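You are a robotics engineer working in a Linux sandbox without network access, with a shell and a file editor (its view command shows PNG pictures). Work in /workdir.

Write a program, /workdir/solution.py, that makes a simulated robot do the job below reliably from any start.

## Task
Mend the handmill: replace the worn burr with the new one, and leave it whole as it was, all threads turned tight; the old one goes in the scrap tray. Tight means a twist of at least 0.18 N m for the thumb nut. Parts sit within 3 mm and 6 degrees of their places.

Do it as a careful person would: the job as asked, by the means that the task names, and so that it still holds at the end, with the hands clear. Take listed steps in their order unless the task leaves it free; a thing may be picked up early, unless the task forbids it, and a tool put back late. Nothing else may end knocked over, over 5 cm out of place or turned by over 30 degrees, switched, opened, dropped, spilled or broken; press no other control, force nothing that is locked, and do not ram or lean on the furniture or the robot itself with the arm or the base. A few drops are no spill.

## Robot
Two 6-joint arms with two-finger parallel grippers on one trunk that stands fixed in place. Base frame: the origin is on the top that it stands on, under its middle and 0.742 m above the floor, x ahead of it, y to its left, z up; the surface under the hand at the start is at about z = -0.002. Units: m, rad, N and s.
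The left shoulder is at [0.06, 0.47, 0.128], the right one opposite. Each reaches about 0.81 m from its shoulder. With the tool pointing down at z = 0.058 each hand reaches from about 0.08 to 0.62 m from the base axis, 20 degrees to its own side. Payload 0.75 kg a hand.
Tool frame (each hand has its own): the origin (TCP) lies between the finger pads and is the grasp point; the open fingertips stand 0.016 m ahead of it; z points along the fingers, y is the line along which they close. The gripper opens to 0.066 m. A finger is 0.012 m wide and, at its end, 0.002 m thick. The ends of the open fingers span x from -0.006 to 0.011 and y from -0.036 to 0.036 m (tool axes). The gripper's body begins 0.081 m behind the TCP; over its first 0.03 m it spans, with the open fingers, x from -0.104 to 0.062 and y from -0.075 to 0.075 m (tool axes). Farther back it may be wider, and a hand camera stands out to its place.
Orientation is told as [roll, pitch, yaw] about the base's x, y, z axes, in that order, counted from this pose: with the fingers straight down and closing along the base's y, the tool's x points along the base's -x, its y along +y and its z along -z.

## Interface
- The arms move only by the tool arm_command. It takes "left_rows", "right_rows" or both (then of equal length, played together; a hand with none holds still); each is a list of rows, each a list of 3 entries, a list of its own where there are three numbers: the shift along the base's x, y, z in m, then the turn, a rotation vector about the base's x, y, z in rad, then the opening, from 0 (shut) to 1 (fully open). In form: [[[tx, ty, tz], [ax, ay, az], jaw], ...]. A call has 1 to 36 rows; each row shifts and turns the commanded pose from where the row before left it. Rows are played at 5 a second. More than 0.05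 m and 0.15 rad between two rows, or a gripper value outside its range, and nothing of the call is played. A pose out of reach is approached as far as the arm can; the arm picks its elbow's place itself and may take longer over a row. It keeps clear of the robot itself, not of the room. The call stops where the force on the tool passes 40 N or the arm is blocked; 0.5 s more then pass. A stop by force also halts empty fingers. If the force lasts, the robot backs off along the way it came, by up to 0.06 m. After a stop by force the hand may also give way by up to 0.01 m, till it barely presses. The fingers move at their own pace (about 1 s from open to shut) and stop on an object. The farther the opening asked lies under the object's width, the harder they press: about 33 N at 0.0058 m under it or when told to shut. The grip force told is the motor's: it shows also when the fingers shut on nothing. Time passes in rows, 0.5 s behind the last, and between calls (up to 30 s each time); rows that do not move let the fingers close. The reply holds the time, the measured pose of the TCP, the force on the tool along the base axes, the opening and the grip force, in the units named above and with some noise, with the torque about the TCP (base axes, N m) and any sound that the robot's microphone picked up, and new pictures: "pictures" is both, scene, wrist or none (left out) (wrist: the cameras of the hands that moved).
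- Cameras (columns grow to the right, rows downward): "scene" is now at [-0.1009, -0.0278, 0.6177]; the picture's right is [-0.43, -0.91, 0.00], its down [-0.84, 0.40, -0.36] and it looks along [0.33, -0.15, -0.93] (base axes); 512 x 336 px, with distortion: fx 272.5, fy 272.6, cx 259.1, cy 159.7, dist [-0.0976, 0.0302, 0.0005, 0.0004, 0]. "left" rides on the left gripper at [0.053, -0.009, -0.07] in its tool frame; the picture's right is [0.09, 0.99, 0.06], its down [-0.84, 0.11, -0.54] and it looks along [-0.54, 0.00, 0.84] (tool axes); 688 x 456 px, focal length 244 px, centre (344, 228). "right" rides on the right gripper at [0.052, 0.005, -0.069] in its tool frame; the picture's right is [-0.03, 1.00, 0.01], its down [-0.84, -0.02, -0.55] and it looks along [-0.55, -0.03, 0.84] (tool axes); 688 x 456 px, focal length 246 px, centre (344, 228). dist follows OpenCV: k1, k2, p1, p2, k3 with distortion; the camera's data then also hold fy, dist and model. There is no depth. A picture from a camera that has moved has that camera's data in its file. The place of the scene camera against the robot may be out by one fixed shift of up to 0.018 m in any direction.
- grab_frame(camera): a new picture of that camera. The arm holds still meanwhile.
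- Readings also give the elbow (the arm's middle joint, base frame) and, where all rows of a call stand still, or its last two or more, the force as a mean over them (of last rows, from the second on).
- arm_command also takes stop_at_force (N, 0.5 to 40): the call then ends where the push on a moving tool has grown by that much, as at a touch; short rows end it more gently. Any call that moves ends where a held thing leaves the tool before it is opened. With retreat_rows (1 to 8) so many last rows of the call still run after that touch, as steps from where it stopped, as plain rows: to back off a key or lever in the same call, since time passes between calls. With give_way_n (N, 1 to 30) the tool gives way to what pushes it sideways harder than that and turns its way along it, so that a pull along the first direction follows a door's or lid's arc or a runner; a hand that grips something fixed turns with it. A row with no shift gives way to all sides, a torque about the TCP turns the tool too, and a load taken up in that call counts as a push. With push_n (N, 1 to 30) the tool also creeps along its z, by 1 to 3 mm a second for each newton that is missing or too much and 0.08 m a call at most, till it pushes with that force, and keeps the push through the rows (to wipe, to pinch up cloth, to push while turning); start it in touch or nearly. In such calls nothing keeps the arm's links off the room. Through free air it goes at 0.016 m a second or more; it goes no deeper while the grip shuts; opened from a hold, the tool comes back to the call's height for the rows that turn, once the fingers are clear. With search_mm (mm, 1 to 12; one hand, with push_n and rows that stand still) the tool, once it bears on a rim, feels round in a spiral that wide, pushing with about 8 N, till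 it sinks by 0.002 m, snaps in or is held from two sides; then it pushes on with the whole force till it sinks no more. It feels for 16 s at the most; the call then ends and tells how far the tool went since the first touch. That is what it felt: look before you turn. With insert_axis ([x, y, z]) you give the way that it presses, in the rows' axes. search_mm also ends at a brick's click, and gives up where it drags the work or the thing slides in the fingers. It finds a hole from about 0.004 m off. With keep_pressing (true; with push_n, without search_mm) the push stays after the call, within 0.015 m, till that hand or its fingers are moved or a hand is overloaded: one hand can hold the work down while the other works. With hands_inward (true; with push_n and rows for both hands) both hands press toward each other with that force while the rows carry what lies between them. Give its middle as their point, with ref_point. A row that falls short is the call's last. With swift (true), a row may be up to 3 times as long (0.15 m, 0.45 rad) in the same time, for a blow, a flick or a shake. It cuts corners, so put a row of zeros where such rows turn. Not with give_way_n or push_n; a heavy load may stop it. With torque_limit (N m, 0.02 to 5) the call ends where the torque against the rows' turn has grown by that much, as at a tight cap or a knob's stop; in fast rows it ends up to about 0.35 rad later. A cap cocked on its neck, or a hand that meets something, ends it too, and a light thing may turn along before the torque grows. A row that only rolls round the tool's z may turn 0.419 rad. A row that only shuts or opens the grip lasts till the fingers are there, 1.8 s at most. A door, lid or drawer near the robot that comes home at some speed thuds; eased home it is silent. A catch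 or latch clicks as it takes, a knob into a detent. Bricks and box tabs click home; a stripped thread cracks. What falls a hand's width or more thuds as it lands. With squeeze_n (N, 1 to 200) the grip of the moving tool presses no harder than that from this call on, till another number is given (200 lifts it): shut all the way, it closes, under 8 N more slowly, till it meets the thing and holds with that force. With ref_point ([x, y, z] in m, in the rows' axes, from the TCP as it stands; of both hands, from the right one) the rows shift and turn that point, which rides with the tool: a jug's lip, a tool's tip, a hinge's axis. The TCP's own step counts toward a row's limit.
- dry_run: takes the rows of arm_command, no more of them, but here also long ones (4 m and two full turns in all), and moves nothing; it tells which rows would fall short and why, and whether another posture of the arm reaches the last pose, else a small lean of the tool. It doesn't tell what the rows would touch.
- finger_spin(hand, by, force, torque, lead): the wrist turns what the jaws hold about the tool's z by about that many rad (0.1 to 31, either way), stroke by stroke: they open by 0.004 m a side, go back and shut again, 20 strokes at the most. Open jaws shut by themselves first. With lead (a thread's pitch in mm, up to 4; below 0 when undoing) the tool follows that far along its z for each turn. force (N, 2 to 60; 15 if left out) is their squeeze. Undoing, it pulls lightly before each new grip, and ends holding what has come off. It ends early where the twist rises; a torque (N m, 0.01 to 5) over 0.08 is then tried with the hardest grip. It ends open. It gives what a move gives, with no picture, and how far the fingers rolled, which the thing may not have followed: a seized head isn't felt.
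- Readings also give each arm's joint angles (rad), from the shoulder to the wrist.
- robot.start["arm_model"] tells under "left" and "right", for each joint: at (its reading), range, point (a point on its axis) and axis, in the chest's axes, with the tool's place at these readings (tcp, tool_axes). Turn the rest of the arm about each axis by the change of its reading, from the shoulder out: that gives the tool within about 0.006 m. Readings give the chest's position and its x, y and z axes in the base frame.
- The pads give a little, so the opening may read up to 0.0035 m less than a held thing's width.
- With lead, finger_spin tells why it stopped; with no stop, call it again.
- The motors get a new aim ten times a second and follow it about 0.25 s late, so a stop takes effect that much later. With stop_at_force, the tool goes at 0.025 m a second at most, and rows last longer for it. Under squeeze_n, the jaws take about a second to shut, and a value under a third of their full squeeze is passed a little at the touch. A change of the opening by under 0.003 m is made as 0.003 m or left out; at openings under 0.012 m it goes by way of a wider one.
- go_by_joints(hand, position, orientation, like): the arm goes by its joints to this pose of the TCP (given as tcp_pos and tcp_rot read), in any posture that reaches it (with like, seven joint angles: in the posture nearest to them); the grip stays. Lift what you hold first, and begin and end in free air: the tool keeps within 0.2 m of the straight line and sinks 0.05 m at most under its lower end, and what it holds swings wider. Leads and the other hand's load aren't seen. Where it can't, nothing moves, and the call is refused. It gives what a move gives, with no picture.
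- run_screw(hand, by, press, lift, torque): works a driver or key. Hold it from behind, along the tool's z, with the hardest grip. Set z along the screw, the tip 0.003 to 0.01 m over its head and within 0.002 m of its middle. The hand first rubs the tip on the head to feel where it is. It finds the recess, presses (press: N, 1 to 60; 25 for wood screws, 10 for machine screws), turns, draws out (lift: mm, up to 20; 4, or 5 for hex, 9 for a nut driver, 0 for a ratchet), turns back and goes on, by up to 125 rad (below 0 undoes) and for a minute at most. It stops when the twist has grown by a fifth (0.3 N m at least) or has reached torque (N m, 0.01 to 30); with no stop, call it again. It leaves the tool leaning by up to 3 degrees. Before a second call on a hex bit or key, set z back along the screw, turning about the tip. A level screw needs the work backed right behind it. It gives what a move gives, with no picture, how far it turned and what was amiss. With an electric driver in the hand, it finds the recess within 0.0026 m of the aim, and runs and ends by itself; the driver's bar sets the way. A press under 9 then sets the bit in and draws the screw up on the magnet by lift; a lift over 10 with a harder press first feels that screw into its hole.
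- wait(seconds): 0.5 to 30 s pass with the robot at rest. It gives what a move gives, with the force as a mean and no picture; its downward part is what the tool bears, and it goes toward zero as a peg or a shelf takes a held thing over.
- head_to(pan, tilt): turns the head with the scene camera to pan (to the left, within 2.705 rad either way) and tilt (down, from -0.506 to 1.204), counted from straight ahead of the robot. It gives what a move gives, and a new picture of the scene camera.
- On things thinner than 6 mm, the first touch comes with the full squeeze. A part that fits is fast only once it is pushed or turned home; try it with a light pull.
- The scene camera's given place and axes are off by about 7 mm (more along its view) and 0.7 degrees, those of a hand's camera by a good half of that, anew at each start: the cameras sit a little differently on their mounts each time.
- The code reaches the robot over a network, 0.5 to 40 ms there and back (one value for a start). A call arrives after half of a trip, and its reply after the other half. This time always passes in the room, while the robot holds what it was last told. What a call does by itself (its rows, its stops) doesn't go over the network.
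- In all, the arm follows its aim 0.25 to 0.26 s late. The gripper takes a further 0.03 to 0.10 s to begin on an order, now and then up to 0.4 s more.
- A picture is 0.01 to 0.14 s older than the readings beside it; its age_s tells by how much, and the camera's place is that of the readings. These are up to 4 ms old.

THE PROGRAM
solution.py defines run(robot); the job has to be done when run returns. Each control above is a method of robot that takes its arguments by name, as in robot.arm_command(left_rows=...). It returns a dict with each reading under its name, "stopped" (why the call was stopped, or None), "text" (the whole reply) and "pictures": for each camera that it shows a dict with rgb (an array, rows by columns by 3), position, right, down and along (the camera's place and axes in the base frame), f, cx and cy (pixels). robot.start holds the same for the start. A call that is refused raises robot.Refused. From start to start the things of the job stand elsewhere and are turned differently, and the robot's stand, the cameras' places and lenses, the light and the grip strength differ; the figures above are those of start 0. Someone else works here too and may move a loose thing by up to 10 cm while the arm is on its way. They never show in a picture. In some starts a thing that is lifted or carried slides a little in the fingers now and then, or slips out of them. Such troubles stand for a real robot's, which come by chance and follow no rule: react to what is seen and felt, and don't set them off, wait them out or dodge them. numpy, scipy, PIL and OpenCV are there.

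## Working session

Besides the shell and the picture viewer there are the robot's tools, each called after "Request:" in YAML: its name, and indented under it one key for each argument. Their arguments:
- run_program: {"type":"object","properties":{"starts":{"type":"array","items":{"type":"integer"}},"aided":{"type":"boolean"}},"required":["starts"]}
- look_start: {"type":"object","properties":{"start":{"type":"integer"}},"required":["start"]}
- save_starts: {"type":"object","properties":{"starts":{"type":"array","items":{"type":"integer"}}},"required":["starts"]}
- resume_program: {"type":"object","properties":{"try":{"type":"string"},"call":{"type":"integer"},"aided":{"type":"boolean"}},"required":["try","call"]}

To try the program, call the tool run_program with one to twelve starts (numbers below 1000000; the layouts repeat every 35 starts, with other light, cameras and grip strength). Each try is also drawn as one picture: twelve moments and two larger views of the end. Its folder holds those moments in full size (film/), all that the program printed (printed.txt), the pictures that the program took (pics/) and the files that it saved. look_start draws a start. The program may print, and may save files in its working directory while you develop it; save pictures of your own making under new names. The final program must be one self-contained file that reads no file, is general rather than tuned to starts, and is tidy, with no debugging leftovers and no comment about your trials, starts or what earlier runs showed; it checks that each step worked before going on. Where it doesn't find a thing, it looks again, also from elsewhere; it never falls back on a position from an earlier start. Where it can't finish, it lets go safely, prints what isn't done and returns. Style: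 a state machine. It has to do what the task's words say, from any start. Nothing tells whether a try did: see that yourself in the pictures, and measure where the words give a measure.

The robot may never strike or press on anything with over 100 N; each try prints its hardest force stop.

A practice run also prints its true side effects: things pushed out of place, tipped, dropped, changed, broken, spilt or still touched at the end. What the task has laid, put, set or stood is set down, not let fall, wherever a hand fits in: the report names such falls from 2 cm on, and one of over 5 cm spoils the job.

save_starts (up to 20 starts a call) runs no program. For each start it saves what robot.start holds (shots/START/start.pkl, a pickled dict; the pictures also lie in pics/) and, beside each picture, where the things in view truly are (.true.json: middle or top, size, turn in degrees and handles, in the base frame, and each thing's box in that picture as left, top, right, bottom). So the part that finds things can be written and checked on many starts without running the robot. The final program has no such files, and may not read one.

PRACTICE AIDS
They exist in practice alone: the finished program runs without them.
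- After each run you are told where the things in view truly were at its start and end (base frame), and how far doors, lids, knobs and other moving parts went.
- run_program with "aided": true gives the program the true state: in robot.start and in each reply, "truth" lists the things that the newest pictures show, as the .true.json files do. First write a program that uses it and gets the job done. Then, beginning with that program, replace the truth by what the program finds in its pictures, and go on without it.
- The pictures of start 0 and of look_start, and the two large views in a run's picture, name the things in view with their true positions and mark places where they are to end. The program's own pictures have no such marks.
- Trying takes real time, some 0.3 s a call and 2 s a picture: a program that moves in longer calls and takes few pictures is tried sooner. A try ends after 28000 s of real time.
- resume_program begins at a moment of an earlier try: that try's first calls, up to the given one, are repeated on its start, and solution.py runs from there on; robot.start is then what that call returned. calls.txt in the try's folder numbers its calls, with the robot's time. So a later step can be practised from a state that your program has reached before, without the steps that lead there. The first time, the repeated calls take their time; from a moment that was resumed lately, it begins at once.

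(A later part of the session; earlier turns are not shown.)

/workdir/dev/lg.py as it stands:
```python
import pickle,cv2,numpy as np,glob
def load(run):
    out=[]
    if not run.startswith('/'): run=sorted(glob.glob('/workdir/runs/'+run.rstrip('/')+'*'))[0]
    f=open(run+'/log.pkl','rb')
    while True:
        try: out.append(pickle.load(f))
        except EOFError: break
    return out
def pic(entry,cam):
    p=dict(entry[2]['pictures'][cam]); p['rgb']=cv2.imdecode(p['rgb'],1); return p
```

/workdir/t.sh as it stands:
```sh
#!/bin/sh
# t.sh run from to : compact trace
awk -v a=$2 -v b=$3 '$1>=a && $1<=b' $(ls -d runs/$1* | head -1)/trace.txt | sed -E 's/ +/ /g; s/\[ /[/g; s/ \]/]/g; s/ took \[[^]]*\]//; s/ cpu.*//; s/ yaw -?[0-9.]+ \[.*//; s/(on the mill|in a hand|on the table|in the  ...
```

```bash
cd /workdir && cp -r src /tmp/src_034; for s in 3 5 27 29 30 31 32 34; do echo "== $s"; cat runs/034_start$s/printed.txt | uniq -c | cut -c1-140 | head -24; done; ls runs/034_start3
```

```text
== 3
      1 (test drop) ('thumb nut', False)
      2 Trouble: the thumb nut slipped out of the fingers.
      1 (test drop) ('crank', False)
      1 Trouble: the crank slipped out of the fingers.
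      1 (test drop) ('new burr', True)
      1 Trouble: the new burr slipped out of the fingers.
      8 Trouble: the new burr is not where it was.
      1 Not done: putting the new burr on the mill; it is not found.
      1 Not done: putting the runner on the mill; it is on the table.
      1 Not done: putting the hopper on the mill; it is on the table.
      1 Not done: putting the crank on the mill; it is on the table.
      1 Not done: putting the thumb nut on the mill; it is on the table.
== 5
      1 (test drop) ('hopper', False)
      1 Trouble: the hopper slipped out of the fingers.
      8 Trouble: the left arm was held up: out of reach.
      1 Not done: putting the hopper on the table; it is on the table.
      1 Not done: putting the runner on the table; it is on the mill.
      1 Not done: putting the worn burr in the scrap tray; it is on the mill.
      1 Not done: putting the new burr on the mill; it is on the table.
      1 Not done: putting the runner on the mill; it is on the mill.
      1 Not done: putting the hopper on the mill; it is on the table.
      1 Not done: putting the crank on the mill; it is on the table.
      1 Not done: putting the thumb nut on the mill; it is on the table.
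== 27
      1 (test drop) ('crank', False)
      1 Trouble: the crank slipped out of the fingers.
      8 Trouble: there is no way to grip the crank.
      1 Not done: putting the crank on the table; it is on the table.
      1 Not done: putting the hopper on the table; it is on the mill.
      1 Not done: putting the runner on the table; it is on the mill.
      1 Not done: putting the worn burr in the scrap tray; it is on the mill.
      1 Not done: putting the new burr on the mill; it is on the table.
      1 Not done: putting the runner on the mill; it is on the mill.
      1 Not done: putting the hopper on the mill; it is on the mill.
      1 Not done: putting the crank on the mill; it is on the table.
      1 Not done: putting the thumb nut on the mill; it is on the table.
== 29
      1 (test drop) ('crank', False)
      1 Trouble: the crank slipped out of the fingers.
      1 Trouble: the left arm cannot reach there.
      7 Trouble: there is no way to grip the crank.
      1 Not done: putting the crank on the table; it is on the table.
      1 Not done: putting the hopper on the table; it is on the mill.
      1 Not done: putting the runner on the table; it is on the mill.
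      1 Not done: putting the worn burr in the scrap tray; it is on the mill.
      1 Not done: putting the new burr on the mill; it is on the table.
      1 Not done: putting the runner on the mill; it is on the mill.
      1 Not done: putting the hopper on the mill; it is on the mill.
      1 Not done: putting the crank on the mill; it is on the table.
      1 Not done: putting the thumb nut on the mill; it is on the table.
== 30
      1 (test drop) ('thumb nut', False)
      1 Trouble: the thumb nut slipped out of the fingers.
      1 Trouble: the thumb nut is not to be seen.
      7 Trouble: there is no way to grip the thumb nut.
      1 Not done: putting the thumb nut on the table; it is on the table.
      1 Not done: putting the crank on the table; it is on the mill.
      1 Not done: putting the hopper on the table; it is on the mill.
      1 Not done: putting the runner on the table; it is on the mill.
      1 Not done: putting the worn burr in the scrap tray; it is on the mill.
      1 Not done: putting the new burr on the mill; it is on the table.
      1 Not done: putting the runner on the mill; it is on the mill.
      1 Not done: putting the hopper on the mill; it is on the mill.
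      1 Not done: putting the crank on the mill; it is on the mill.
      1 Not done: putting the thumb nut on the mill; it is on the table.
== 31
      1 (test drop) ('crank', False)
      1 Trouble: the crank slipped out of the fingers.
      1 Trouble: the runner slipped out of the fingers.
      1 (test drop) ('worn burr', False)
      1 Trouble: the worn burr slipped out of the fingers.
      1 (test drop) ('hopper', True)
      1 Trouble: the hopper slipped out of the fingers.
      1 (test drop) ('crank', True)
      1 Trouble: the crank slipped out of the fingers.
      3 Trouble: the left hand feels nothing under it.
      1 The thumb nut took a twist of 0.32 N m.
      1 The thumb nut took a twist of 0.38 N m.
      1 The handmill is mended.
== 32
      1 Trouble: the thumb nut slipped out of the fingers.
      1 Trouble: the left arm was held up: stopped in row 16 (left hand): the held thing left the tool; the commanded pose is now the measur
      1 (test drop) ('hopper', False)
      1 Trouble: the hopper slipped out of the fingers.
      1 (test drop) ('runner', False)
      1 Trouble: the runner slipped out of the fingers.
      1 (test drop) ('new burr', True)
      1 Trouble: the new burr slipped out of the fingers.
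      1 Trouble: the hopper slipped out of the fingers.
      1 (test drop) ('thumb nut', True)
      1 Trouble: the thumb nut slipped out of the fingers.
      2 Trouble: the thumb nut is not where it was.
      6 Trouble: there is no way to grip the thumb nut.
      1 Not done: putting the thumb nut on the mill; it is on the table.
== 34
      1 (test drop) ('hopper', False)
      1 Trouble: the hopper slipped out of the fingers.
      1 (test drop) ('worn burr', False)
      1 Trouble: the worn burr slipped out of the fingers.
      1 (test drop) ('runner', True)
      1 Trouble: the runner slipped out of the fingers.
      1 (test drop) ('thumb nut', True)
      1 Trouble: the thumb nut slipped out of the fingers.
      1 Trouble: the thumb nut is not where it was.
      1 The thumb nut took a twist of 0.32 N m.
      1 The handmill is mended.
calls.txt
ck.pkl
film
film.png
log.pkl
pics
printed.txt
solution.py
trace.txt
views.pkl
```

```bash
cd /workdir && grep -n DROP runs/034_start3/trace.txt; ./t.sh 034_start3 0 9999 | sed -E 's/ d \[[^]]*\]//' | awk '/DROP.*new burr/{f=1} f' | head -70
```

```text
66:99    DROP ('thumb nut', False) 0.2876228876221564
130:178    DROP ('crank', False) 0.3775065241399773
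265:327    DROP ('new burr', True) 0.08356154669973748
327 DROP ('new burr', True) 0.08356154669973748
328 RECOVER new burr clock 628.0
330 push [10.9 0.4 -0.4 0.5 0.4 0.4] F [-0.8 -4.4 -1.3] h 94.5
330 SEEK new burr clock 630.7
332 face left 0.291 0.091
335 cand new burr [] ([0.217, -0.177, 0.005], 0)
335 cand new burr [] ([0.217, -0.177, 0.005], 0)
335 cand new burr [(0.51, array([211.2, 5.5, 21.4]), 91)] ([0.217, -0.177, 0.005], 0)
335 APPROACH new burr clock 647.1
342 new burr q0.17 [211.2 5.5 21.4] r[91.3 0.3 4.8] ERR [-5.7 180. 17.9] yaw -28 tilt 91/0
342 new burr q0.22 [211.2 5.5 21.4] r[91.3 0.3 4.8] ERR [-5.7 180. 17.9] yaw -28 tilt 91/0
342 RECOVER new burr clock 671.5
344 push [-4.4 -6.8 16.2 -1.8 0.3 -0.3] F [1. 4.6 -1.4] h 25.0
344 SEEK new burr clock 675.0
344 face right 0.212 -0.0
346 cand new burr [] ([0.217, -0.177, 0.005], 0)
346 cand new burr [] ([0.217, -0.177, 0.005], 0)
346 cand new burr [(0.36, array([291.1, 85. , 27.9]), 92)] ([0.217, -0.177, 0.005], 0)
348 face left 0.291 0.09
351 cand new burr [] ([0.217, -0.177, 0.005], 0)
351 cand new burr [] ([0.217, -0.177, 0.005], 0)
351 cand new burr [(0.66, array([196.7, 5.3, 24.3]), 93)] ([0.217, -0.177, 0.005], 0)
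351 APPROACH new burr clock 700.4
358 new burr q0.18 [196.7 5.3 24.3] r[93.2 -0.2 5.8] ERR [-20.1 179.8 20.5] yaw -27 tilt 93/0
358 new burr q0.20 [196.7 5.3 24.3] r[93.2 -0.2 5.8] ERR [-20.1 179.8 20.5] yaw -27 tilt 93/0
358 RECOVER new burr clock 723.7
360 push [4.3 -6.8 4.4 -1.2 0.7 0.2] F [2. 3.4 -1.9] h 27.9
360 SEEK new burr clock 727.1
360 face right 0.197 -0.001
362 cand new burr [] ([0.217, -0.177, 0.005], 0)
362 cand new burr [] ([0.217, -0.177, 0.005], 0)
362 cand new burr [] ([0.217, -0.177, 0.005], 0)
364 face left 0.291 0.09
367 cand new burr [] ([0.217, -0.177, 0.005], 0)
367 cand new burr [] ([0.217, -0.177, 0.005], 0)
367 cand new burr [(0.54, array([197.6, 4.5, 25.8]), 91)] ([0.217, -0.177, 0.005], 0)
367 APPROACH new burr clock 752.1
374 new burr q0.17 [197.6 4.5 25.8] r[91. -0.2 4.5] ERR [-19.3 179. 22.3] yaw -28 tilt 91/0
374 new burr q0.22 [197.6 4.5 25.8] r[91. -0.2 4.5] ERR [-19.3 179. 22.3] yaw -28 tilt 91/0
374 RECOVER new burr clock 775.8
376 push [-1.9 -1.8 4.7 -3.1 1.1 0.6] F [1. 4.7 -1.9] h 29.5
376 SEEK new burr clock 779.2
376 face right 0.198 -0.001
378 cand new burr [] ([0.217, -0.177, 0.005], 0)
378 cand new burr [] ([0.217, -0.177, 0.005], 0)
378 cand new burr [(0.44, array([131.5, 10.8, 21.6]), 91)] ([0.217, -0.177, 0.005], 0)
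380 face left 0.291 0.09
383 cand new burr [] ([0.217, -0.177, 0.005], 0)
383 cand new burr [] ([0.217, -0.177, 0.005], 0)
383 cand new burr [(0.55, array([195.2, 4.7, 23.7]), 92), (0.44, array([210.6, 6.7, 23.6]), 93)] ([0.217, -0.177, 0.005], 0)
383 APPROACH new burr clock 804.5
390 new burr q0.13 [195.2 4.7 23.7] r[92.1 -0.2 4.4] ERR [-21.7 179.2 20.1] yaw -29 tilt 92/0
390 new burr q0.26 [195.2 4.7 23.7] r[92.1 -0.2 4.4] ERR [-21.7 179.2 20.1] yaw -29 tilt 92/0
390 RECOVER new burr clock 827.7
392 push [4.2 -6.3 7.3 -0.6 0.8 -1.] F [1.9 3.9 -2.] h 27.3
392 SEEK new burr clock 831.1
392 face right 0.196 -0.001
394 cand new burr [] ([0.217, -0.177, 0.005], 0)
394 cand new burr [] ([0.217, -0.177, 0.005], 0)
394 cand new burr [] ([0.217, -0.177, 0.005], 0)
396 face left 0.291 0.091
399 cand new burr [] ([0.217, -0.177, 0.005], 0)
399 cand new burr [] ([0.217, -0.177, 0.005], 0)
399 cand new burr [(0.59, array([211.7, 5.2, 25.]), 92)] ([0.217, -0.177, 0.005], 0)
399 APPROACH new burr clock 856.0
406 new burr q0.18 [211.7 5.2 25.] r[91.9 -0. 4.6] ERR [-5.1 179.7 21.4] yaw -28 tilt 92/0
406 new burr q0.25 [211.7 5.2 25.] r[91.9 -0. 4.6] ERR [-5.1 179.7 21.4] yaw -28 tilt 92/0
406 RECOVER new burr clock 880.3
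408 push [-3.4 -0. 7.2 -1. 0.9 -0.5] F [1.6 3.9 -2.7] h 28.6
408 SEEK new burr clock 883.8
```

```bash
cd /workdir && ./t.sh 034_start3 300 330 | sed -E 's/ d \[[^]]*\]//' ; sed -n 325,336p runs/034_start3/calls.txt | cut -c1-150; cat v.py; python3 v.py 034_start3 2 1 0,0,688,456 332 335 342 346
```

```text
300 settle 1 [0.9 -1.4 -1.5 -0.1 -0.4 0.1]
301 push [2.1 -0.3 4.2 0.1 -0. 0.3] F [-1.4 0.9 0.3] h 9.7
302 push [-3.3 -3.5 0.3 0. -0.4 -0.5] F [-0.3 -1.6 0.1] h 6.2
303 push [3.8 -1.3 0.4 0.1 -0.1 0.7] F [-1.6 -1.6 4.1] h 4.9
304 push [6.8 -2.2 -0. 0. 0.3 3.] F [-3.7 -4.5 15.9] h 4.7
305 push [0. -0. -0. 0.1 -0.1 0.1] F [-0.9 0.1 0.4] h 4.8
305 RELEASE worn burr clock 586.1
306 push [-0. -0. -0. -0. 0.1 -0.] F [-0.8 0.5 -0.1] h 4.8
308 CHECK worn burr clock 589.9
309 worn burr q0.81 [69. -274.4 1.2] r[0.5 0.3 164.7] ERR [0.6 -1.9 0.8] yaw -0 tilt 1/0
309 face right 0.068 -0.28
313 tray [68. -288. 15.3] r[0. 0. 82.5]
313 CHOOSE worn burr clock 601.3
313 APPROACH new burr clock 601.3
318 new burr q0.71 [220. -178.9 -4.5] r[-0.2 0.5 32.9] ERR [-0.3 -0.5 -1.9] yaw -0 tilt 1/0
318 TAKE new burr clock 617.2
319 settle 1 [2.5 -4.1 3.3 -0.4 1.5 0.]
321 new burr q0.64 [219.8 -178.9 -4.4] r[-0.2 0.5 32.8] ERR [-0.5 -0.4 -1.8] yaw -0 tilt 1/0
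322 settle 1 [-1. -0.7 -2.1 -0.2 0.1 0.2]
323 shut 0.0517 31.6
323 LIFT new burr clock 622.2
324 push [-9.4 -1.1 -9. 0.1 -1.3 -2.8] F [0. 0.5 -4.5] h 36.8
325 settle 1 [-5.3 -0.4 -4.6 0.1 -0.5 -2.9]
326 new burr q0.62 [9.3 -0.1 17.8] r[-141.2 -0.5 89.6] ERR [-0.3 0.2 -1.7] yaw -1 tilt 1/0
326 MOUNT new burr clock 625.2
327 DROP ('new burr', True) 0.08356154669973748
328 RECOVER new burr clock 628.0
330 push [10.9 0.4 -0.4 0.5 0.4 0.4] F [-0.8 -4.4 -1.3] h 94.5
330 SEEK new burr clock 630.7
325 625.2 s arm_command
326 625.3 s grab_frame
327 627.3 s arm_command
328 628.0 s arm_command
329 629.0 s arm_command
330 630.7 s arm_command
331 636.9 s arm_command
332 637.9 s head_to
333 645.0 s arm_command
334 647.1 s arm_command
335 647.1 s grab_frame
336 653.6 s arm_command
import sys; sys.path.insert(0,'/workdir/dev')
from lg import *; from crop import tile
# usage: v.py run cols zoom x0,y0,x1,y1 idx[cam]...
L=load(sys.argv[1]); n=int(sys.argv[2]); k=float(sys.argv[3]); x0,y0,x1,y1=map(int,sys.argv[4].split(',')); ims=[]
for a in sys.argv[5:]:
    c={'l':'left','r':'right','s':'scene'}.get(a[-1]); i=int(a.rstrip('lrs'))
    c=c or list(L[i][2]['pictures'])[0]
    im=pic(L[i],c)['rgb'][:,:,::-1]
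    if c!='scene': im=cv2.rotate(im,cv2.ROTATE_180)[y0:y1,x0:x1]
    im=cv2.resize((255*(im/255)**0.8).astype(np.uint8),None,fx=k,fy=k,interpolation=cv2.INTER_CUBIC); cv2.putText(im,a,(3,14),0,0.5,(0,255,255)); ims.append(im)
tile(ims,n,'/workdir/pics/a.png')
```

View /workdir/pics/a.png

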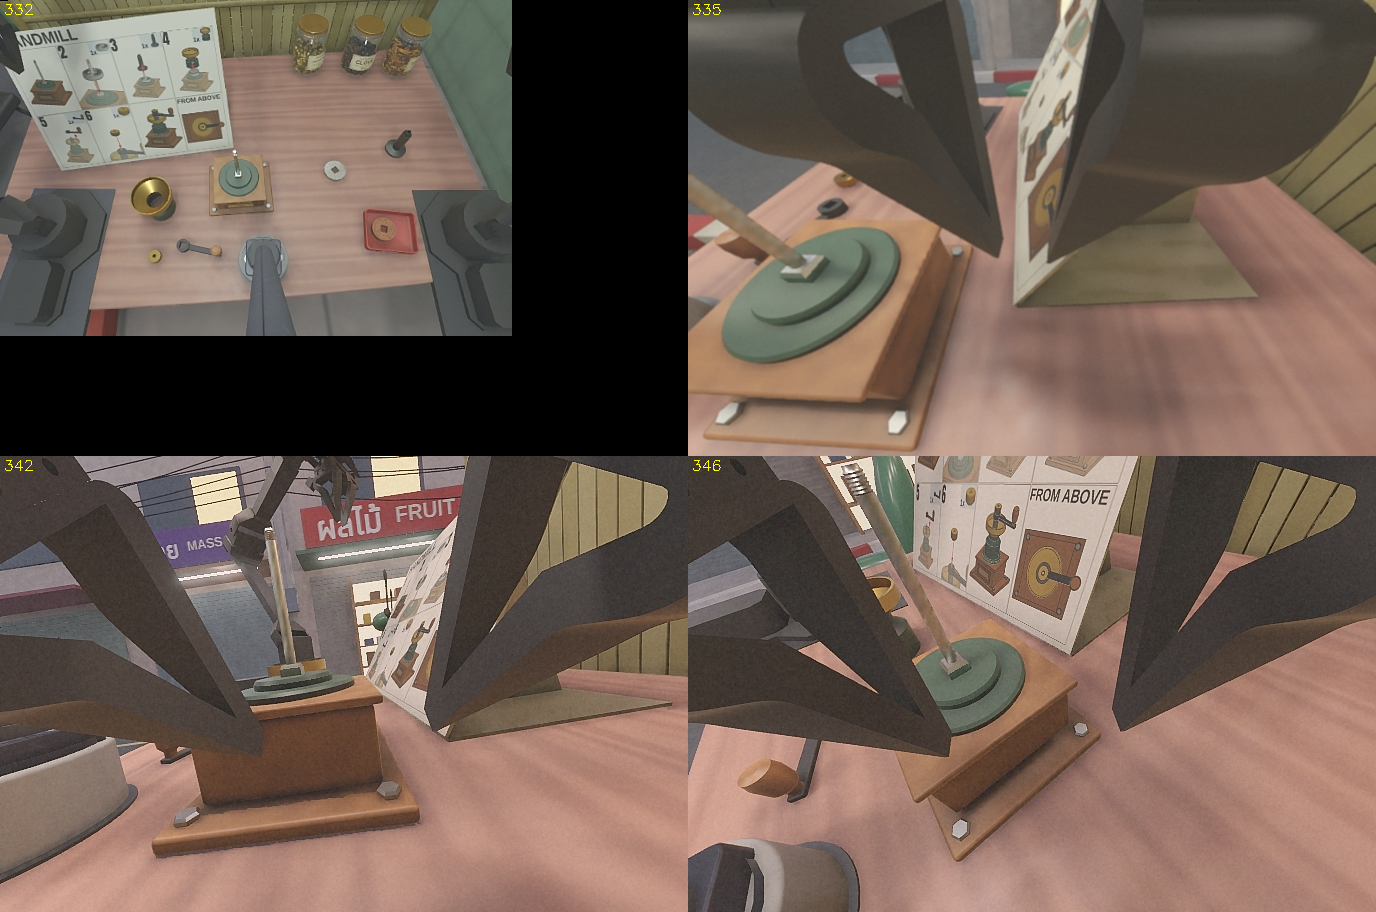

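```bash
cd /workdir && ./t.sh 034_start5 0 9999 | sed -E 's/ d \[[^]]*\]//' | awk '/DROP/{f=1} f' | head -24; grep -m2 'out of reach' runs/034_start5/trace.txt | cut -c1-600; echo; ./t.sh 034_start31 0 9999 | sed -E 's/ d \[[^]]*\]//' | awk '/DROP.*crank.*True/{f=1} f' | head -44
```

```text
172 DROP ('hopper', False) 0.39137062257598365
173 RECOVER hopper clock 357.9
175 push [-9.3 -6.7 -18. -3.7 1.7 8.3] F [-2.2 1. -3.7] h 225.4
175 SEEK hopper clock 360.9
177 face left 0.253 0.375
179 cand hopper [] ([0.256, 0.365, 0.039], 81)
179 cand hopper [(0.74, array([223.7, 339.2, 32.3]), 82), (0.74, array([223.8, 339.2, 32.3]), 82)] ([0.256, 0.365, 0.039], 81)
179 cand hopper [(0.74, array([223.8, 339.2, 32.3]), 82)] ([0.256, 0.365, 0.039], 81)
179 APPROACH hopper clock 369.9
185 hopper q0.64 [224.7 337.5 31.4] r[81.3 -0.5 128.9] ERR [2. 0.6 -0.2] yaw 2 tilt 81/81
185 TAKE hopper clock 397.0
186 settle 1 [-3.9 4.6 -7.7 -0.2 -1.1 0.3]
188 hopper q0.67 [224.4 337.5 31.6] r[81.1 -0.5 128.7] ERR [1.8 0.6 0.1] yaw 2 tilt 81/81
189 settle 1 [-7.2 2. 2.1 -0.2 -1. -0.3]
190 shut 0.0038 32.9
190 LIFT hopper clock 403.9
191 push [-4.3 -0.8 4.5 -0.8 2.1 -2.3] F [0.5 0. -6.8] h 72.9
192 settle 1 [-6.2 -2.3 6.4 -1. 1.2 -1.]
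193 hopper q0.63 [1.8 -31.3 9.5] r[-46.4 2. -89.7] ERR [2.6 -0.1 0.4] yaw 1 tilt 83/83
193 PARK hopper clock 407.0
198 hopper q0.60 [1.4 -31.5 9.5] r[-47. 1.7 -89.4] ERR [0.5 0.5 -0.1] yaw -0 tilt 81/82
199 settle 1 [-4.5 -1.2 1.4 -0.7 -0.7 0.1]
200 push [-3.6 -0.6 0.4 -0.6 -0.3 0.5] F [-0.9 -1.7 0.] h 40.1
201 push [3.4 -0.3 -0.4 -0.3 0. 0.1] F [-1. 1.4 -1.8] h 37.2
221    ! ["left hand out of reach, approached as far as the arm can: row 7 (row 7: the arm would meet the robot's body; short by 0.005 m and 0.0 rad)"]
230    ! ["left hand out of reach, approached as far as the arm can: row 7 (row 7: the arm would meet the robot's body; short by 0.005 m and 0.0 rad)"]

551 DROP ('crank', True) 0.2807699600592698
552 RECOVER crank clock 1031.6
554 push [-18.6 3.3 -7. 1.7 -3. 0.2] F [-1.6 4.8 -3.1] h 217.6
554 SEEK crank clock 1034.7
562 face left 0.301 0.209
564 cand crank [(0.44, array([303.7, 228.5, -7.6]), 0)] ([0.314, 0.187, 0.006], 77)
564 cand crank [(0.71, array([294.8, 229.6, 0.7]), 78), (0.69, array([294.8, 229.6, 0.7]), 78)] ([0.314, 0.187, 0.006], 77)
564 cand crank [(0.69, array([294.8, 229.6, 0.8]), 78), (0.39, array([292.8, 202.4, 3.7]), 80)] ([0.314, 0.187, 0.006], 77)
564 APPROACH crank clock 1061.6
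569 crank q0.74 [293.6 229.1 -2.1] r[-79.3 -1.3 -95.7] ERR [-0.7 -1.3 -2.2] yaw -1 tilt 79/77
569 TAKE crank clock 1082.2
570 settle 1 [-3.2 -2.5 -3.9 -0.9 1.6 -0.3]
572 crank q0.70 [294. 229.6 -1.6] r[-79.1 0.1 -95.5] ERR [-0.3 -0.8 -2.5] yaw -1 tilt 79/77
573 settle 1 [-1.2 -4.2 3.5 0.3 -0.1 0.6]
574 shut 0.0216 33.3
574 LIFT crank clock 1088.1
575 push [14.7 5.3 7.4 -1.3 1.7 -5.9] F [-1.7 -0.3 -3.5] h 45.6
576 settle 1 [10.8 5.2 7.7 -0.8 0.8 -4.7]
577 crank q0.62 [20.2 69.6 59.4] r[103.7 28.3 -83.5] ERR [0.2 0.5 -3.3] yaw -1 tilt 80/78
577 PARK crank clock 1091.4
582 crank q0.71 [20.4 70.3 57.7] r[105.3 27.1 -83.1] ERR [-1.1 0.4 -0.8] yaw -0 tilt 79/78
583 settle 1 [-2.3 -2.2 0.2 -0.5 0.9 -0.3]
584 push [-2.3 -1.5 0.1 -0.3 0.3 0.2] F [-1.6 -0.8 1.7] h 19.8
585 push [-2.4 -1.1 -0.5 -0.6 -0.1 -0.] F [-0.9 -1.9 1.4] h 16.9
586 push [-3.3 0.4 1. -0.6 0.8 0.6] F [-0.7 -0.7 0.8] h 14.8
587 push [2.5 -0.2 0.6 -0.7 1.1 0.1] F [-0.7 0.2 2.7] h 11.8
588 push [-1.3 0.9 0. -0.3 -0. 1.] F [-1. -0.4 4.6] h 10.0
589 push [0.6 0.9 -0.5 -0.5 -0.2 1.] F [-1.2 -0.3 4.2] h 7.5
590 push [0.2 -0.6 -2.1 -0.3 0. 1.2] F [0.1 0.2 3.6] h 5.1
591 push [-0.1 -0.3 0.3 -0.7 0.3 1.] F [-0.2 -0.2 4.1] h 2.4
592 push [-0. 0.3 -0.4 -0.4 -0.1 0.8] F [-1. -0.5 4.3] h -0.5
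593 push [-2. 1. -0.9 -0.4 0.1 1.4] F [-1.4 -1.1 4.4] h -2.5
594 push [-2.2 1.5 0.6 -0.6 0.3 1.5] F [-1.2 -1.4 5.3] h -5.1
595 push [-2.2 2. -0. -0.6 -0.5 1.5] F [-1. -0.6 5.3] h -7.7
595 RECOVER crank clock 1118.8
595 LIFT crank clock 1118.8
596 push [8.1 -0.6 0.7 -0.5 2.6 -1.6] F [1. -0.6 -4.2] h 32.4
597 settle 1 [1.9 -1.5 0.3 -0.4 1.8 -1.5]
598 crank q0.66 [21.7 70.5 55.9] r[103.4 26.9 -84.2] ERR [-3.7 -2. -9.5] yaw -2 tilt 82/85
598 PARK crank clock 1121.9
603 crank q0.64 [23.1 71.9 52.3] r[101.2 25.2 -84.9] ERR [-2.2 1.7 -7.7] yaw -3 tilt 82/83
605 settle 2 [1.4 1.3 3.7 0.1 -0. -0.]
606 push [1.5 1.9 0.8 -0.2 -0.8 0.8] F [0. -0.8 1.9] h 20.1
607 push [0.1 0.6 -1.7 -0.2 -0.8 0.8] F [-0.7 -0.7 1.2] h 17.6
```

```bash
cd /workdir && ./t.sh 034_start5 202 232 | sed -E 's/ d \[[^]]*\]//' ; ./t.sh 034_start31 608 720 | sed -E 's/ d \[[^]]*\]//' | grep -v -E 'push|settle' | head -50
```

```text
202 push [-3.5 -1.4 -0.2 -0.3 -0.4 0.1] F [0. -0.9 -0.8] h 34.5
203 push [5.1 1.7 -2.9 -0.6 0.4 1.4] F [0.1 -0.5 3.1] h 33.4
204 push [2.7 4.4 -2.9 -0.3 0.4 3.4] F [1. -1.5 6.8] h 33.0
205 push [2.6 4.4 -2.9 0.3 0.3 4.9] F [3. -2. 10.1] h 32.0
206 push [4.6 4.7 -0.9 0.8 0.3 6.9] F [4.3 -3.6 15.2] h 31.5
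207 push [4.6 3.8 1.9 -0.9 0.7 1.1] F [-0.3 -0.1 1.4] h 32.7
207 RELEASE hopper clock 428.4
208 push [1.9 0.9 0.8 -0.1 0.2 0.2] F [-0.7 0.3 -1.1] h 33.0
210 push [4.8 1.1 -5. -0.9 2.7 -0.1] F [-0.9 4.9 0.8] h 33.0
210 SEEK hopper clock 432.4
210 face left 0.04 0.264
213 cand hopper [] ([0.035, 0.265, 0.039], 81)
213 cand hopper [(0.74, array([41.8, 223.2, 31.6]), 81), (0.73, array([41.7, 223.2, 31.6]), 81)] ([0.035, 0.265, 0.039], 81)
213 cand hopper [(0.73, array([41.7, 223.2, 31.6]), 81), (0.73, array([41.8, 223.2, 31.6]), 81)] ([0.035, 0.265, 0.039], 81)
213 APPROACH hopper clock 438.4
219 hopper q0.75 [40.6 223. 32.3] r[81.5 0.6 -168.8] ERR [-0.6 0.5 0.5] yaw 1 tilt 82/81
219 TAKE hopper clock 470.0
220 settle 1 [-0.2 2.3 -4.4 -0.1 0.5 0.4]
221 ! ["left hand out of reach, approached as far as the arm can: row 7 (row 7: the arm would meet the robot's body; short by 0.005 m and 0.0 rad)"]
221 RECOVER hopper clock 473.7
223 push [-17.9 -7.6 -1.7 5.1 -0.9 -2.6] F [1.3 -0.4 -2.2] h 35.1
223 APPROACH hopper clock 476.3
228 hopper q0.76 [40.7 223.3 32.2] r[81.4 0.6 -168.6] ERR [-0.6 0.9 0.4] yaw 1 tilt 81/81
228 TAKE hopper clock 482.3
229 settle 1 [-1.7 4.9 3.7 -0.6 0.1 0.4]
230 ! ["left hand out of reach, approached as far as the arm can: row 7 (row 7: the arm would meet the robot's body; short by 0.005 m and 0.0 rad)"]
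230 RECOVER hopper clock 485.9
232 push [1.6 6. -0.6 2.2 0.4 -0.7] F [0.3 -1. -3.2] h 34.9
232 APPROACH hopper clock 488.6
617 RECOVER crank clock 1147.8
617 LIFT crank clock 1147.8
620 crank q0.59 [24.1 72.6 50.1] r[98.9 24.3 -85.6] ERR [-2.7 2.1 -8.1] yaw -3 tilt 82/83
620 PARK crank clock 1151.0
625 crank q0.60 [23.4 74.7 47.1] r[98.1 20.7 -86.3] ERR [-2.4 -2.2 -6.6] yaw -3 tilt 81/82
642 RECOVER crank clock 1180.6
642 LIFT crank clock 1180.6
645 crank q0.54 [24.6 77.4 38.3] r[97. 14.1 -87.6] ERR [-1.5 -2.6 -4.1] yaw -2 tilt 81/84
645 PARK crank clock 1183.7
650 crank q0.63 [28.1 78.1 31.9] r[92.5 12. -89.1] ERR [-0.6 -0.8 -0.9] yaw 0 tilt 85/82
665 RELEASE crank clock 1211.6
668 SEEK crank clock 1215.4
668 face left 0.119 0.265
670 cand crank [(0.36, array([228.4, 131.3, -11.2]), 0)] ([0.125, 0.264, 0.006], 77)
670 cand crank [(0.78, array([164.6, 281.3, 4.6]), 76), (0.78, array([164.6, 281.2, 4.5]), 76)] ([0.125, 0.264, 0.006], 77)
670 APPROACH crank clock 1220.0
674 crank q0.86 [164.8 280.2 3.4] r[-76.7 4.5 170.4] ERR [0.6 -0.9 0.4] yaw 0 tilt 77/77
674 TAKE crank clock 1230.0
677 crank q0.82 [164.8 280. 3.6] r[-76.6 5. 170.4] ERR [0.6 -1.2 0.3] yaw 0 tilt 77/77
679 shut 0.0216 32.9
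679 LIFT crank clock 1235.8
682 crank q0.73 [23.5 79.6 31.7] r[128. 0.7 -90.2] ERR [0.5 -0.3 1.1] yaw 0 tilt 77/77
682 PARK crank clock 1239.0
685 crank q0.78 [23.6 79.6 31.9] r[128.5 -0. -90.8] ERR [0.7 -0.2 -0.4] yaw 1 tilt 0/1
694 RELEASE crank clock 1260.3
697 SEEK crank clock 1264.1
697 face left 0.017 0.183
699 cand crank [(0.86, array([24.6, 221.9, -10.1]), 0), (0.42, array([10.8, 150.5, -10.]), 1)] ([0.02, 0.181, 0.012], 0)
699 APPROACH crank clock 1270.3
702 crank q0.84 [24.5 221.5 -10.] r[0.2 0. -101.1] ERR [-0.5 -0.4 0.5] yaw -0 tilt 0/0
702 TAKE crank clock 1274.6
705 crank q0.81 [24.4 221.5 -10.2] r[0.2 -0.1 -101.1] ERR [-0.6 -0.3 0.4] yaw -0 tilt 0/0
712 shut 0.012 33.0
712 LIFT crank clock 1285.2
715 crank q0.75 [30.5 -0.2 11.2] r[-179.6 -11.6 179.8] ERR [-0.2 0.2 0.3] yaw 0 tilt 1/0
715 MOUNT crank clock 1288.3
720 crank q0.75 [30.4 -0.2 9.6] r[-179.5 -15.8 179.7] ERR [-0.1 -1. -0.1] yaw -0 tilt 4/5
```

```bash
cd /workdir && ./t.sh 034_start30 0 9999 | sed -E 's/ d \[[^]]*\]//' | awk '/DROP/{f=1} f' | head -12; ./t.sh 034_start32 0 9999 | sed -E 's/ d \[[^]]*\]//' | awk '/DROP.*nut/{f=1} f' | head -22; cat tr.py
```

```text
133 DROP ('thumb nut', False) 0.07121453298669612
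134 RECOVER thumb nut clock 306.3
136 push [-20.6 -8.1 -2.9 -1.6 -0.8 7.] F [-1.2 6.6 -3.1] h 223.8
136 SEEK thumb nut clock 309.2
144 face right 0.222 -0.054
147 cand thumb nut [] ([0.209, 0.043, 0.133], 5)
147 cand thumb nut [(0.44, array([261.1, -46.7, 10.8]), 88), (0.4, array([243. , -40.5, 2.]), 176)] ([0.209, 0.043, 0.133], 5)
147 cand thumb nut [(0.42, array([163.9, -43.7, 14.3]), 97), (0.4, array([243. , -40.5, 2.]), 176)] ([0.209, 0.043, 0.133], 5)
149 face left 0.316 0.013
152 cand thumb nut [] ([0.209, 0.043, 0.133], 5)
152 cand thumb nut [] ([0.209, 0.043, 0.133], 5)
152 cand thumb nut [(0.45, array([235.5, 79.8, 10.3]), 82), (0.43, array([223.3, 65.3, 5.6]), 92)] ([0.209, 0.043, 0.133], 5)
628 DROP ('thumb nut', True) 0.4000750112395103
629 RECOVER thumb nut clock 1159.8
631 push [-21.2 -21. 1.8 -0.1 -3.2 1.9] F [-2. 6.7 -4.1] h 212.5
631 SEEK thumb nut clock 1162.9
640 face right 0.051 -0.306
642 cand thumb nut [] ([0.162, 0.084, 0.149], 93)
642 cand thumb nut [] ([0.162, 0.084, 0.149], 93)
642 cand thumb nut [(0.42, array([-33.5, -282.1, 12.1]), 85), (0.41, array([-15.4, -273.9, 12.6]), 91)] ([0.162, 0.084, 0.149], 93)
644 face left 0.344 0.211
646 cand thumb nut [(0.4, array([490.3, 120.9, -1.3]), 0), (0.36, array([208.8, 136.4, -3.1]), 0)] ([0.162, 0.084, 0.149], 93)
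646 cand thumb nut [] ([0.162, 0.084, 0.149], 93)
646 cand thumb nut [] ([0.162, 0.084, 0.149], 93)
646 face left 0.268 0.065
649 cand thumb nut [] ([0.162, 0.084, 0.149], 93)
649 cand thumb nut [(0.35, array([223.7, 72.8, 14.9]), 97)] ([0.162, 0.084, 0.149], 93)
649 cand thumb nut [(0.57, array([206. , 16.3, 14.1]), 87), (0.47, array([224.4, 14.2, 11.1]), 86)] ([0.162, 0.084, 0.149], 93)
649 APPROACH thumb nut clock 1223.8
653 thumb nut q0.35 [206. 16.3 14.1] r[86.6 -0.2 86.1] ERR [49.3 -64.3 -133.9] yaw 7 tilt 87/93
653 thumb nut q0.39 [206. 16.3 14.1] r[86.6 -0.2 86.1] ERR [49.3 -64.3 -133.9] yaw 7 tilt 87/93
653 RECOVER thumb nut clock 1241.5
655 push [3.8 7.3 -1.6 -0.4 0.6 -2.2] F [-6. 8.3 -1.] h 15.0
655 SEEK thumb nut clock 1245.2
import sys; sys.path.insert(0,'/workdir/dev')
from lg import *
from base import truth
# usage: tr.py run from to name...   prints truth where it changes
L=load(sys.argv[1]); last=None
for i in range(int(sys.argv[2]),min(int(sys.argv[3]),len(L))):
    r=L[i][2]
    s=[(n,[round(x*1e3) for x in t['centre']],t['yaw'],t['tilt']) for n in sys.argv[4:] for t in [truth(r,n)] if t]
    if s and s!=last: print(i,L[i][0][:4],s); last=s
```

```bash
cd /workdir && grep -E '^(13[6-9]|14[0-4]) ' runs/034_start30/calls.txt; grep -E '^(63[1-9]|640) ' runs/034_start32/calls.txt; python3 tr.py 034_start30 130 150 thumb brass crank; python3 tr.py 034_start32 620 650 thumb brass crank
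```

```text
136 309.2 s arm_command
137 316.7 s arm_command
138 316.7 s grab_frame
139 319.7 s arm_command
140 319.8 s grab_frame
141 324.4 s arm_command
142 324.4 s grab_frame
143 329.6 s arm_command
144 330.6 s head_to
631 1162.9 s arm_command
632 1170.7 s arm_command
633 1171.8 s arm_command
634 1171.8 s grab_frame
635 1174.9 s arm_command
636 1174.9 s grab_frame
637 1179.6 s arm_command
638 1179.6 s grab_frame
639 1184.9 s arm_command
640 1186.0 s head_to
130 grab [('thumb', [199, 21, 203], -95.0, 1), ('brass', [197, 21, 104], -95.0, 0), ('crank', [170, -8, 171], -133.0, 7)]
132 arm_ [('thumb', [199, 21, 212], -95.0, 1), ('brass', [197, 21, 104], -95.0, 0), ('crank', [170, -8, 171], -133.0, 7)]
133 arm_ [('thumb', [209, 43, 133], -103.0, 5), ('brass', [197, 22, 104], -95.0, 0), ('crank', [169, -8, 171], -133.0, 7)]
620 arm_ [('thumb', [186, 215, 7], 60.0, 0), ('brass', [146, 74, 116], 34.0, 0), ('crank', [144, 31, 189], -92.0, 6)]
622 arm_ [('thumb', [187, 216, 7], 62.0, 0), ('brass', [146, 74, 116], 34.0, 0), ('crank', [144, 31, 189], -92.0, 6)]
623 arm_ [('thumb', [185, 218, 42], 62.0, 1), ('brass', [146, 74, 116], 34.0, 0), ('crank', [144, 31, 189], -92.0, 6)]
624 arm_ [('thumb', [186, 218, 43], 62.0, 1), ('brass', [146, 74, 116], 34.0, 0), ('crank', [144, 31, 189], -92.0, 6)]
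626 arm_ [('thumb', [186, 215, 233], 62.0, 1), ('brass', [146, 74, 116], 34.0, 0), ('crank', [144, 31, 189], -92.0, 6)]
627 arm_ [('thumb', [172, 151, 243], -152.0, 1), ('brass', [146, 74, 116], 34.0, 0), ('crank', [144, 31, 189], -92.0, 6)]
628 arm_ [('thumb', [162, 84, 149], -71.0, 93), ('brass', [145, 74, 116], 35.0, 0), ('crank', [143, 30, 189], -92.0, 6)]
```

```bash
cd /workdir && python3 v.py 034_start30 3 1.6 200,130,490,400 138 140 142 && cp pics/a.png pics/b.png && python3 v.py 034_start32 3 1.6 200,130,490,400 634 636 638 && python3 -c "
import cv2,numpy as np
cv2.imwrite('pics/a.png',np.vstack([cv2.imread('pics/b.png'),cv2.imread('pics/a.png')]))"
```

```text
(no output)
```

View /workdir/pics/a.png

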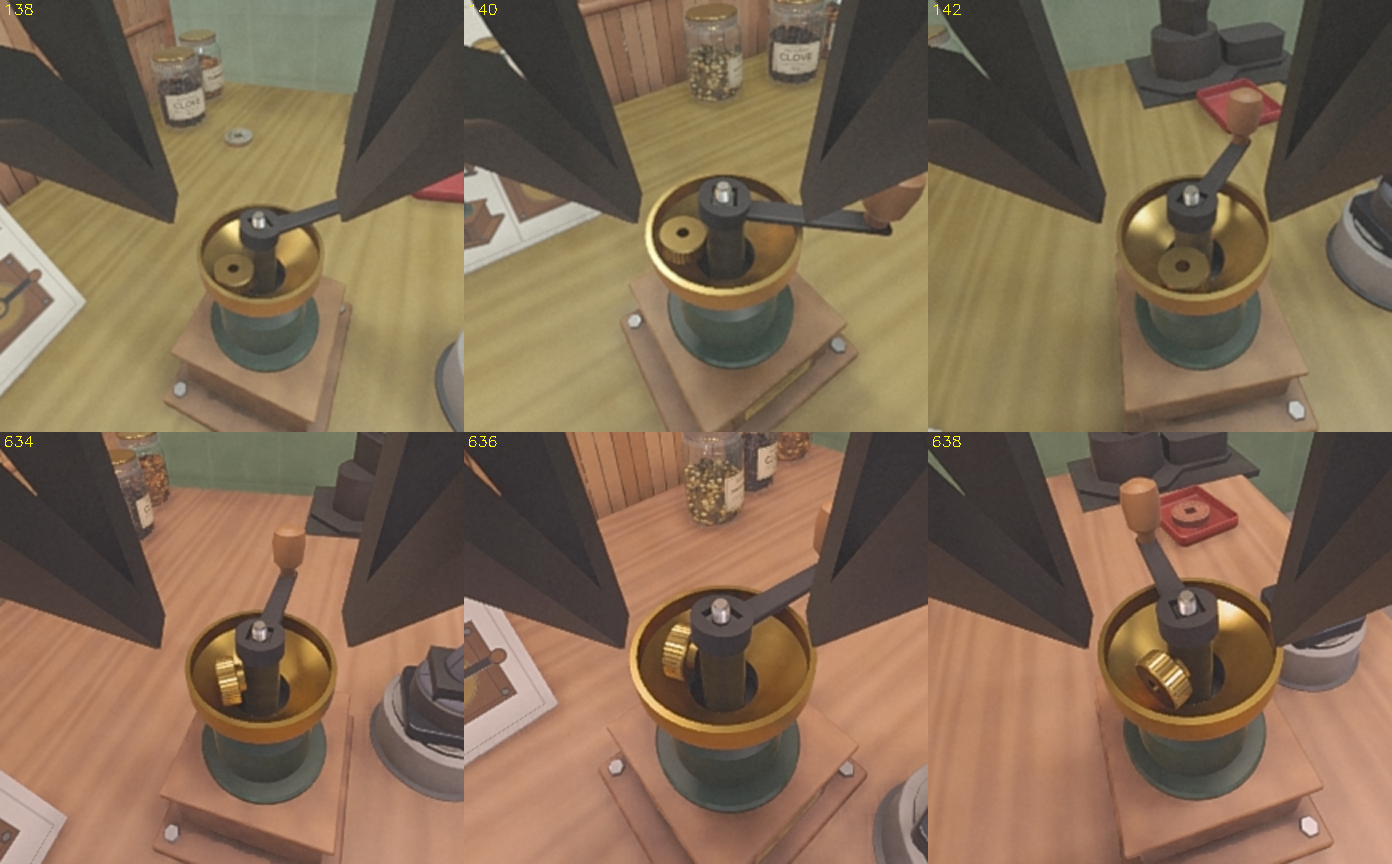

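```bash
cd /workdir && for s in 27 29; do ./t.sh 034_start$s 0 9999 | sed -E 's/ d \[[^]]*\]//' | awk '/DROP/{f=1} f' | head -22; grep head_to runs/034_start$s/calls.txt; done
```

```text
131 DROP ('crank', False) 0.17414711722254755
132 RECOVER crank clock 294.2
134 push [-14.7 -24.4 11.4 3.8 1.1 7.8] F [0.3 -0.5 -2.3] h 233.3
134 SEEK crank clock 297.1
142 face left 0.314 0.163
144 cand crank [] ([0.34, 0.169, 0.01], 90)
144 cand crank [(0.46, array([306.2, 169.9, 3.2]), 76), (0.46, array([306.2, 169.7, 3.1]), 76)] ([0.34, 0.169, 0.01], 90)
144 cand crank [(0.43, array([197.2, 146.4, 14.5]), 70), (0.37, array([318.2, 154.7, 5.3]), 82)] ([0.34, 0.169, 0.01], 90)
144 face left 0.376 0.137
148 cand crank [] ([0.34, 0.169, 0.01], 90)
148 cand crank [(0.46, array([306.7, 156. , 7.5]), 81), (0.39, array([315.1, 153.2, 5.2]), 81)] ([0.34, 0.169, 0.01], 90)
148 cand crank [(0.39, array([315.1, 153.2, 5.2]), 81), (0.37, array([295.3, 161.6, 4.1]), 79)] ([0.34, 0.169, 0.01], 90)
148 face left 0.513 0.18
152 cand crank [(0.47, array([651.1, 276.5, -7.9]), 0)] ([0.34, 0.169, 0.01], 90)
152 cand crank [] ([0.34, 0.169, 0.01], 90)
152 cand crank [] ([0.34, 0.169, 0.01], 90)
152 face left 0.311 0.07
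156 cand crank [] ([0.34, 0.169, 0.01], 90)
156 cand crank [] ([0.34, 0.169, 0.01], 90)
156 cand crank [(0.62, array([264.2, 102.8, 14.]), 79), (0.59, array([266.4, 19.1, 14.4]), 80)] ([0.34, 0.169, 0.01], 90)
156 APPROACH crank clock 375.6
156 RECOVER crank clock 375.6
1 1.6 s head_to
30 101.1 s head_to
31 104.6 s head_to
96 240.8 s head_to
129 289.3 s head_to
142 314.2 s head_to
134 DROP ('crank', False) 0.12157062613893457
135 RECOVER crank clock 301.9
137 push [-9.8 -18.3 8.4 2.3 -2.5 6.5] F [-0.5 -1. -4.] h 220.1
137 SEEK crank clock 305.0
145 face left 0.086 0.044
147 cand crank [] ([0.097, 0.023, 0.007], 90)
147 cand crank [(0.68, array([99.9, -21.5, 10.]), 87), (0.68, array([99.9, -21.8, 9.8]), 87)] ([0.097, 0.023, 0.007], 90)
147 cand crank [(0.68, array([99.9, -21.5, 10.]), 87), (0.68, array([99.9, -21.8, 9.8]), 87)] ([0.097, 0.023, 0.007], 90)
147 APPROACH crank clock 328.9
152 crank q0.68 [98.7 -26. 7.6] r[91.1 1.4 114.5] ERR [-0. -1.8 -0.1] yaw 0 tilt 91/90
152 TAKE crank clock 349.8
155 settle 3 [5.1 1.3 -5.6 -1.1 1.6 -1.1]
155 RECOVER crank clock 353.5
157 push [0.2 -1.5 -5.6 1.4 -1.6 0.9] F [-0.2 -3.9 -1.5] h 14.6
157 APPROACH crank clock 356.4
157 RECOVER crank clock 356.4
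159 push [1.3 -14. 2.6 2.5 -0.3 1.9] F [0.4 -3.6 -0.9] h 14.6
159 APPROACH crank clock 359.4
159 RECOVER crank clock 359.4
161 push [-1.1 -10.6 7.6 4.3 -0.3 1.2] F [1. -2.7 -1.9] h 14.6
161 APPROACH crank clock 362.4
161 RECOVER crank clock 362.4
1 1.7 s head_to
30 101.2 s head_to
31 104.7 s head_to
97 245.9 s head_to
132 296.5 s head_to
145 323.3 s head_to
```

```bash
cd /workdir && python3 v.py 034_start27 3 1 88,100,600,436 142 144 148 && cp pics/a.png pics/b.png && python3 v.py 034_start29 3 1 88,100,600,436 145 147 152 && python3 -c "
import cv2,numpy as np
cv2.imwrite('pics/a.png',np.vstack([cv2.imread('pics/b.png'),cv2.imread('pics/a.png')]))"
```

```text
(no output)
```

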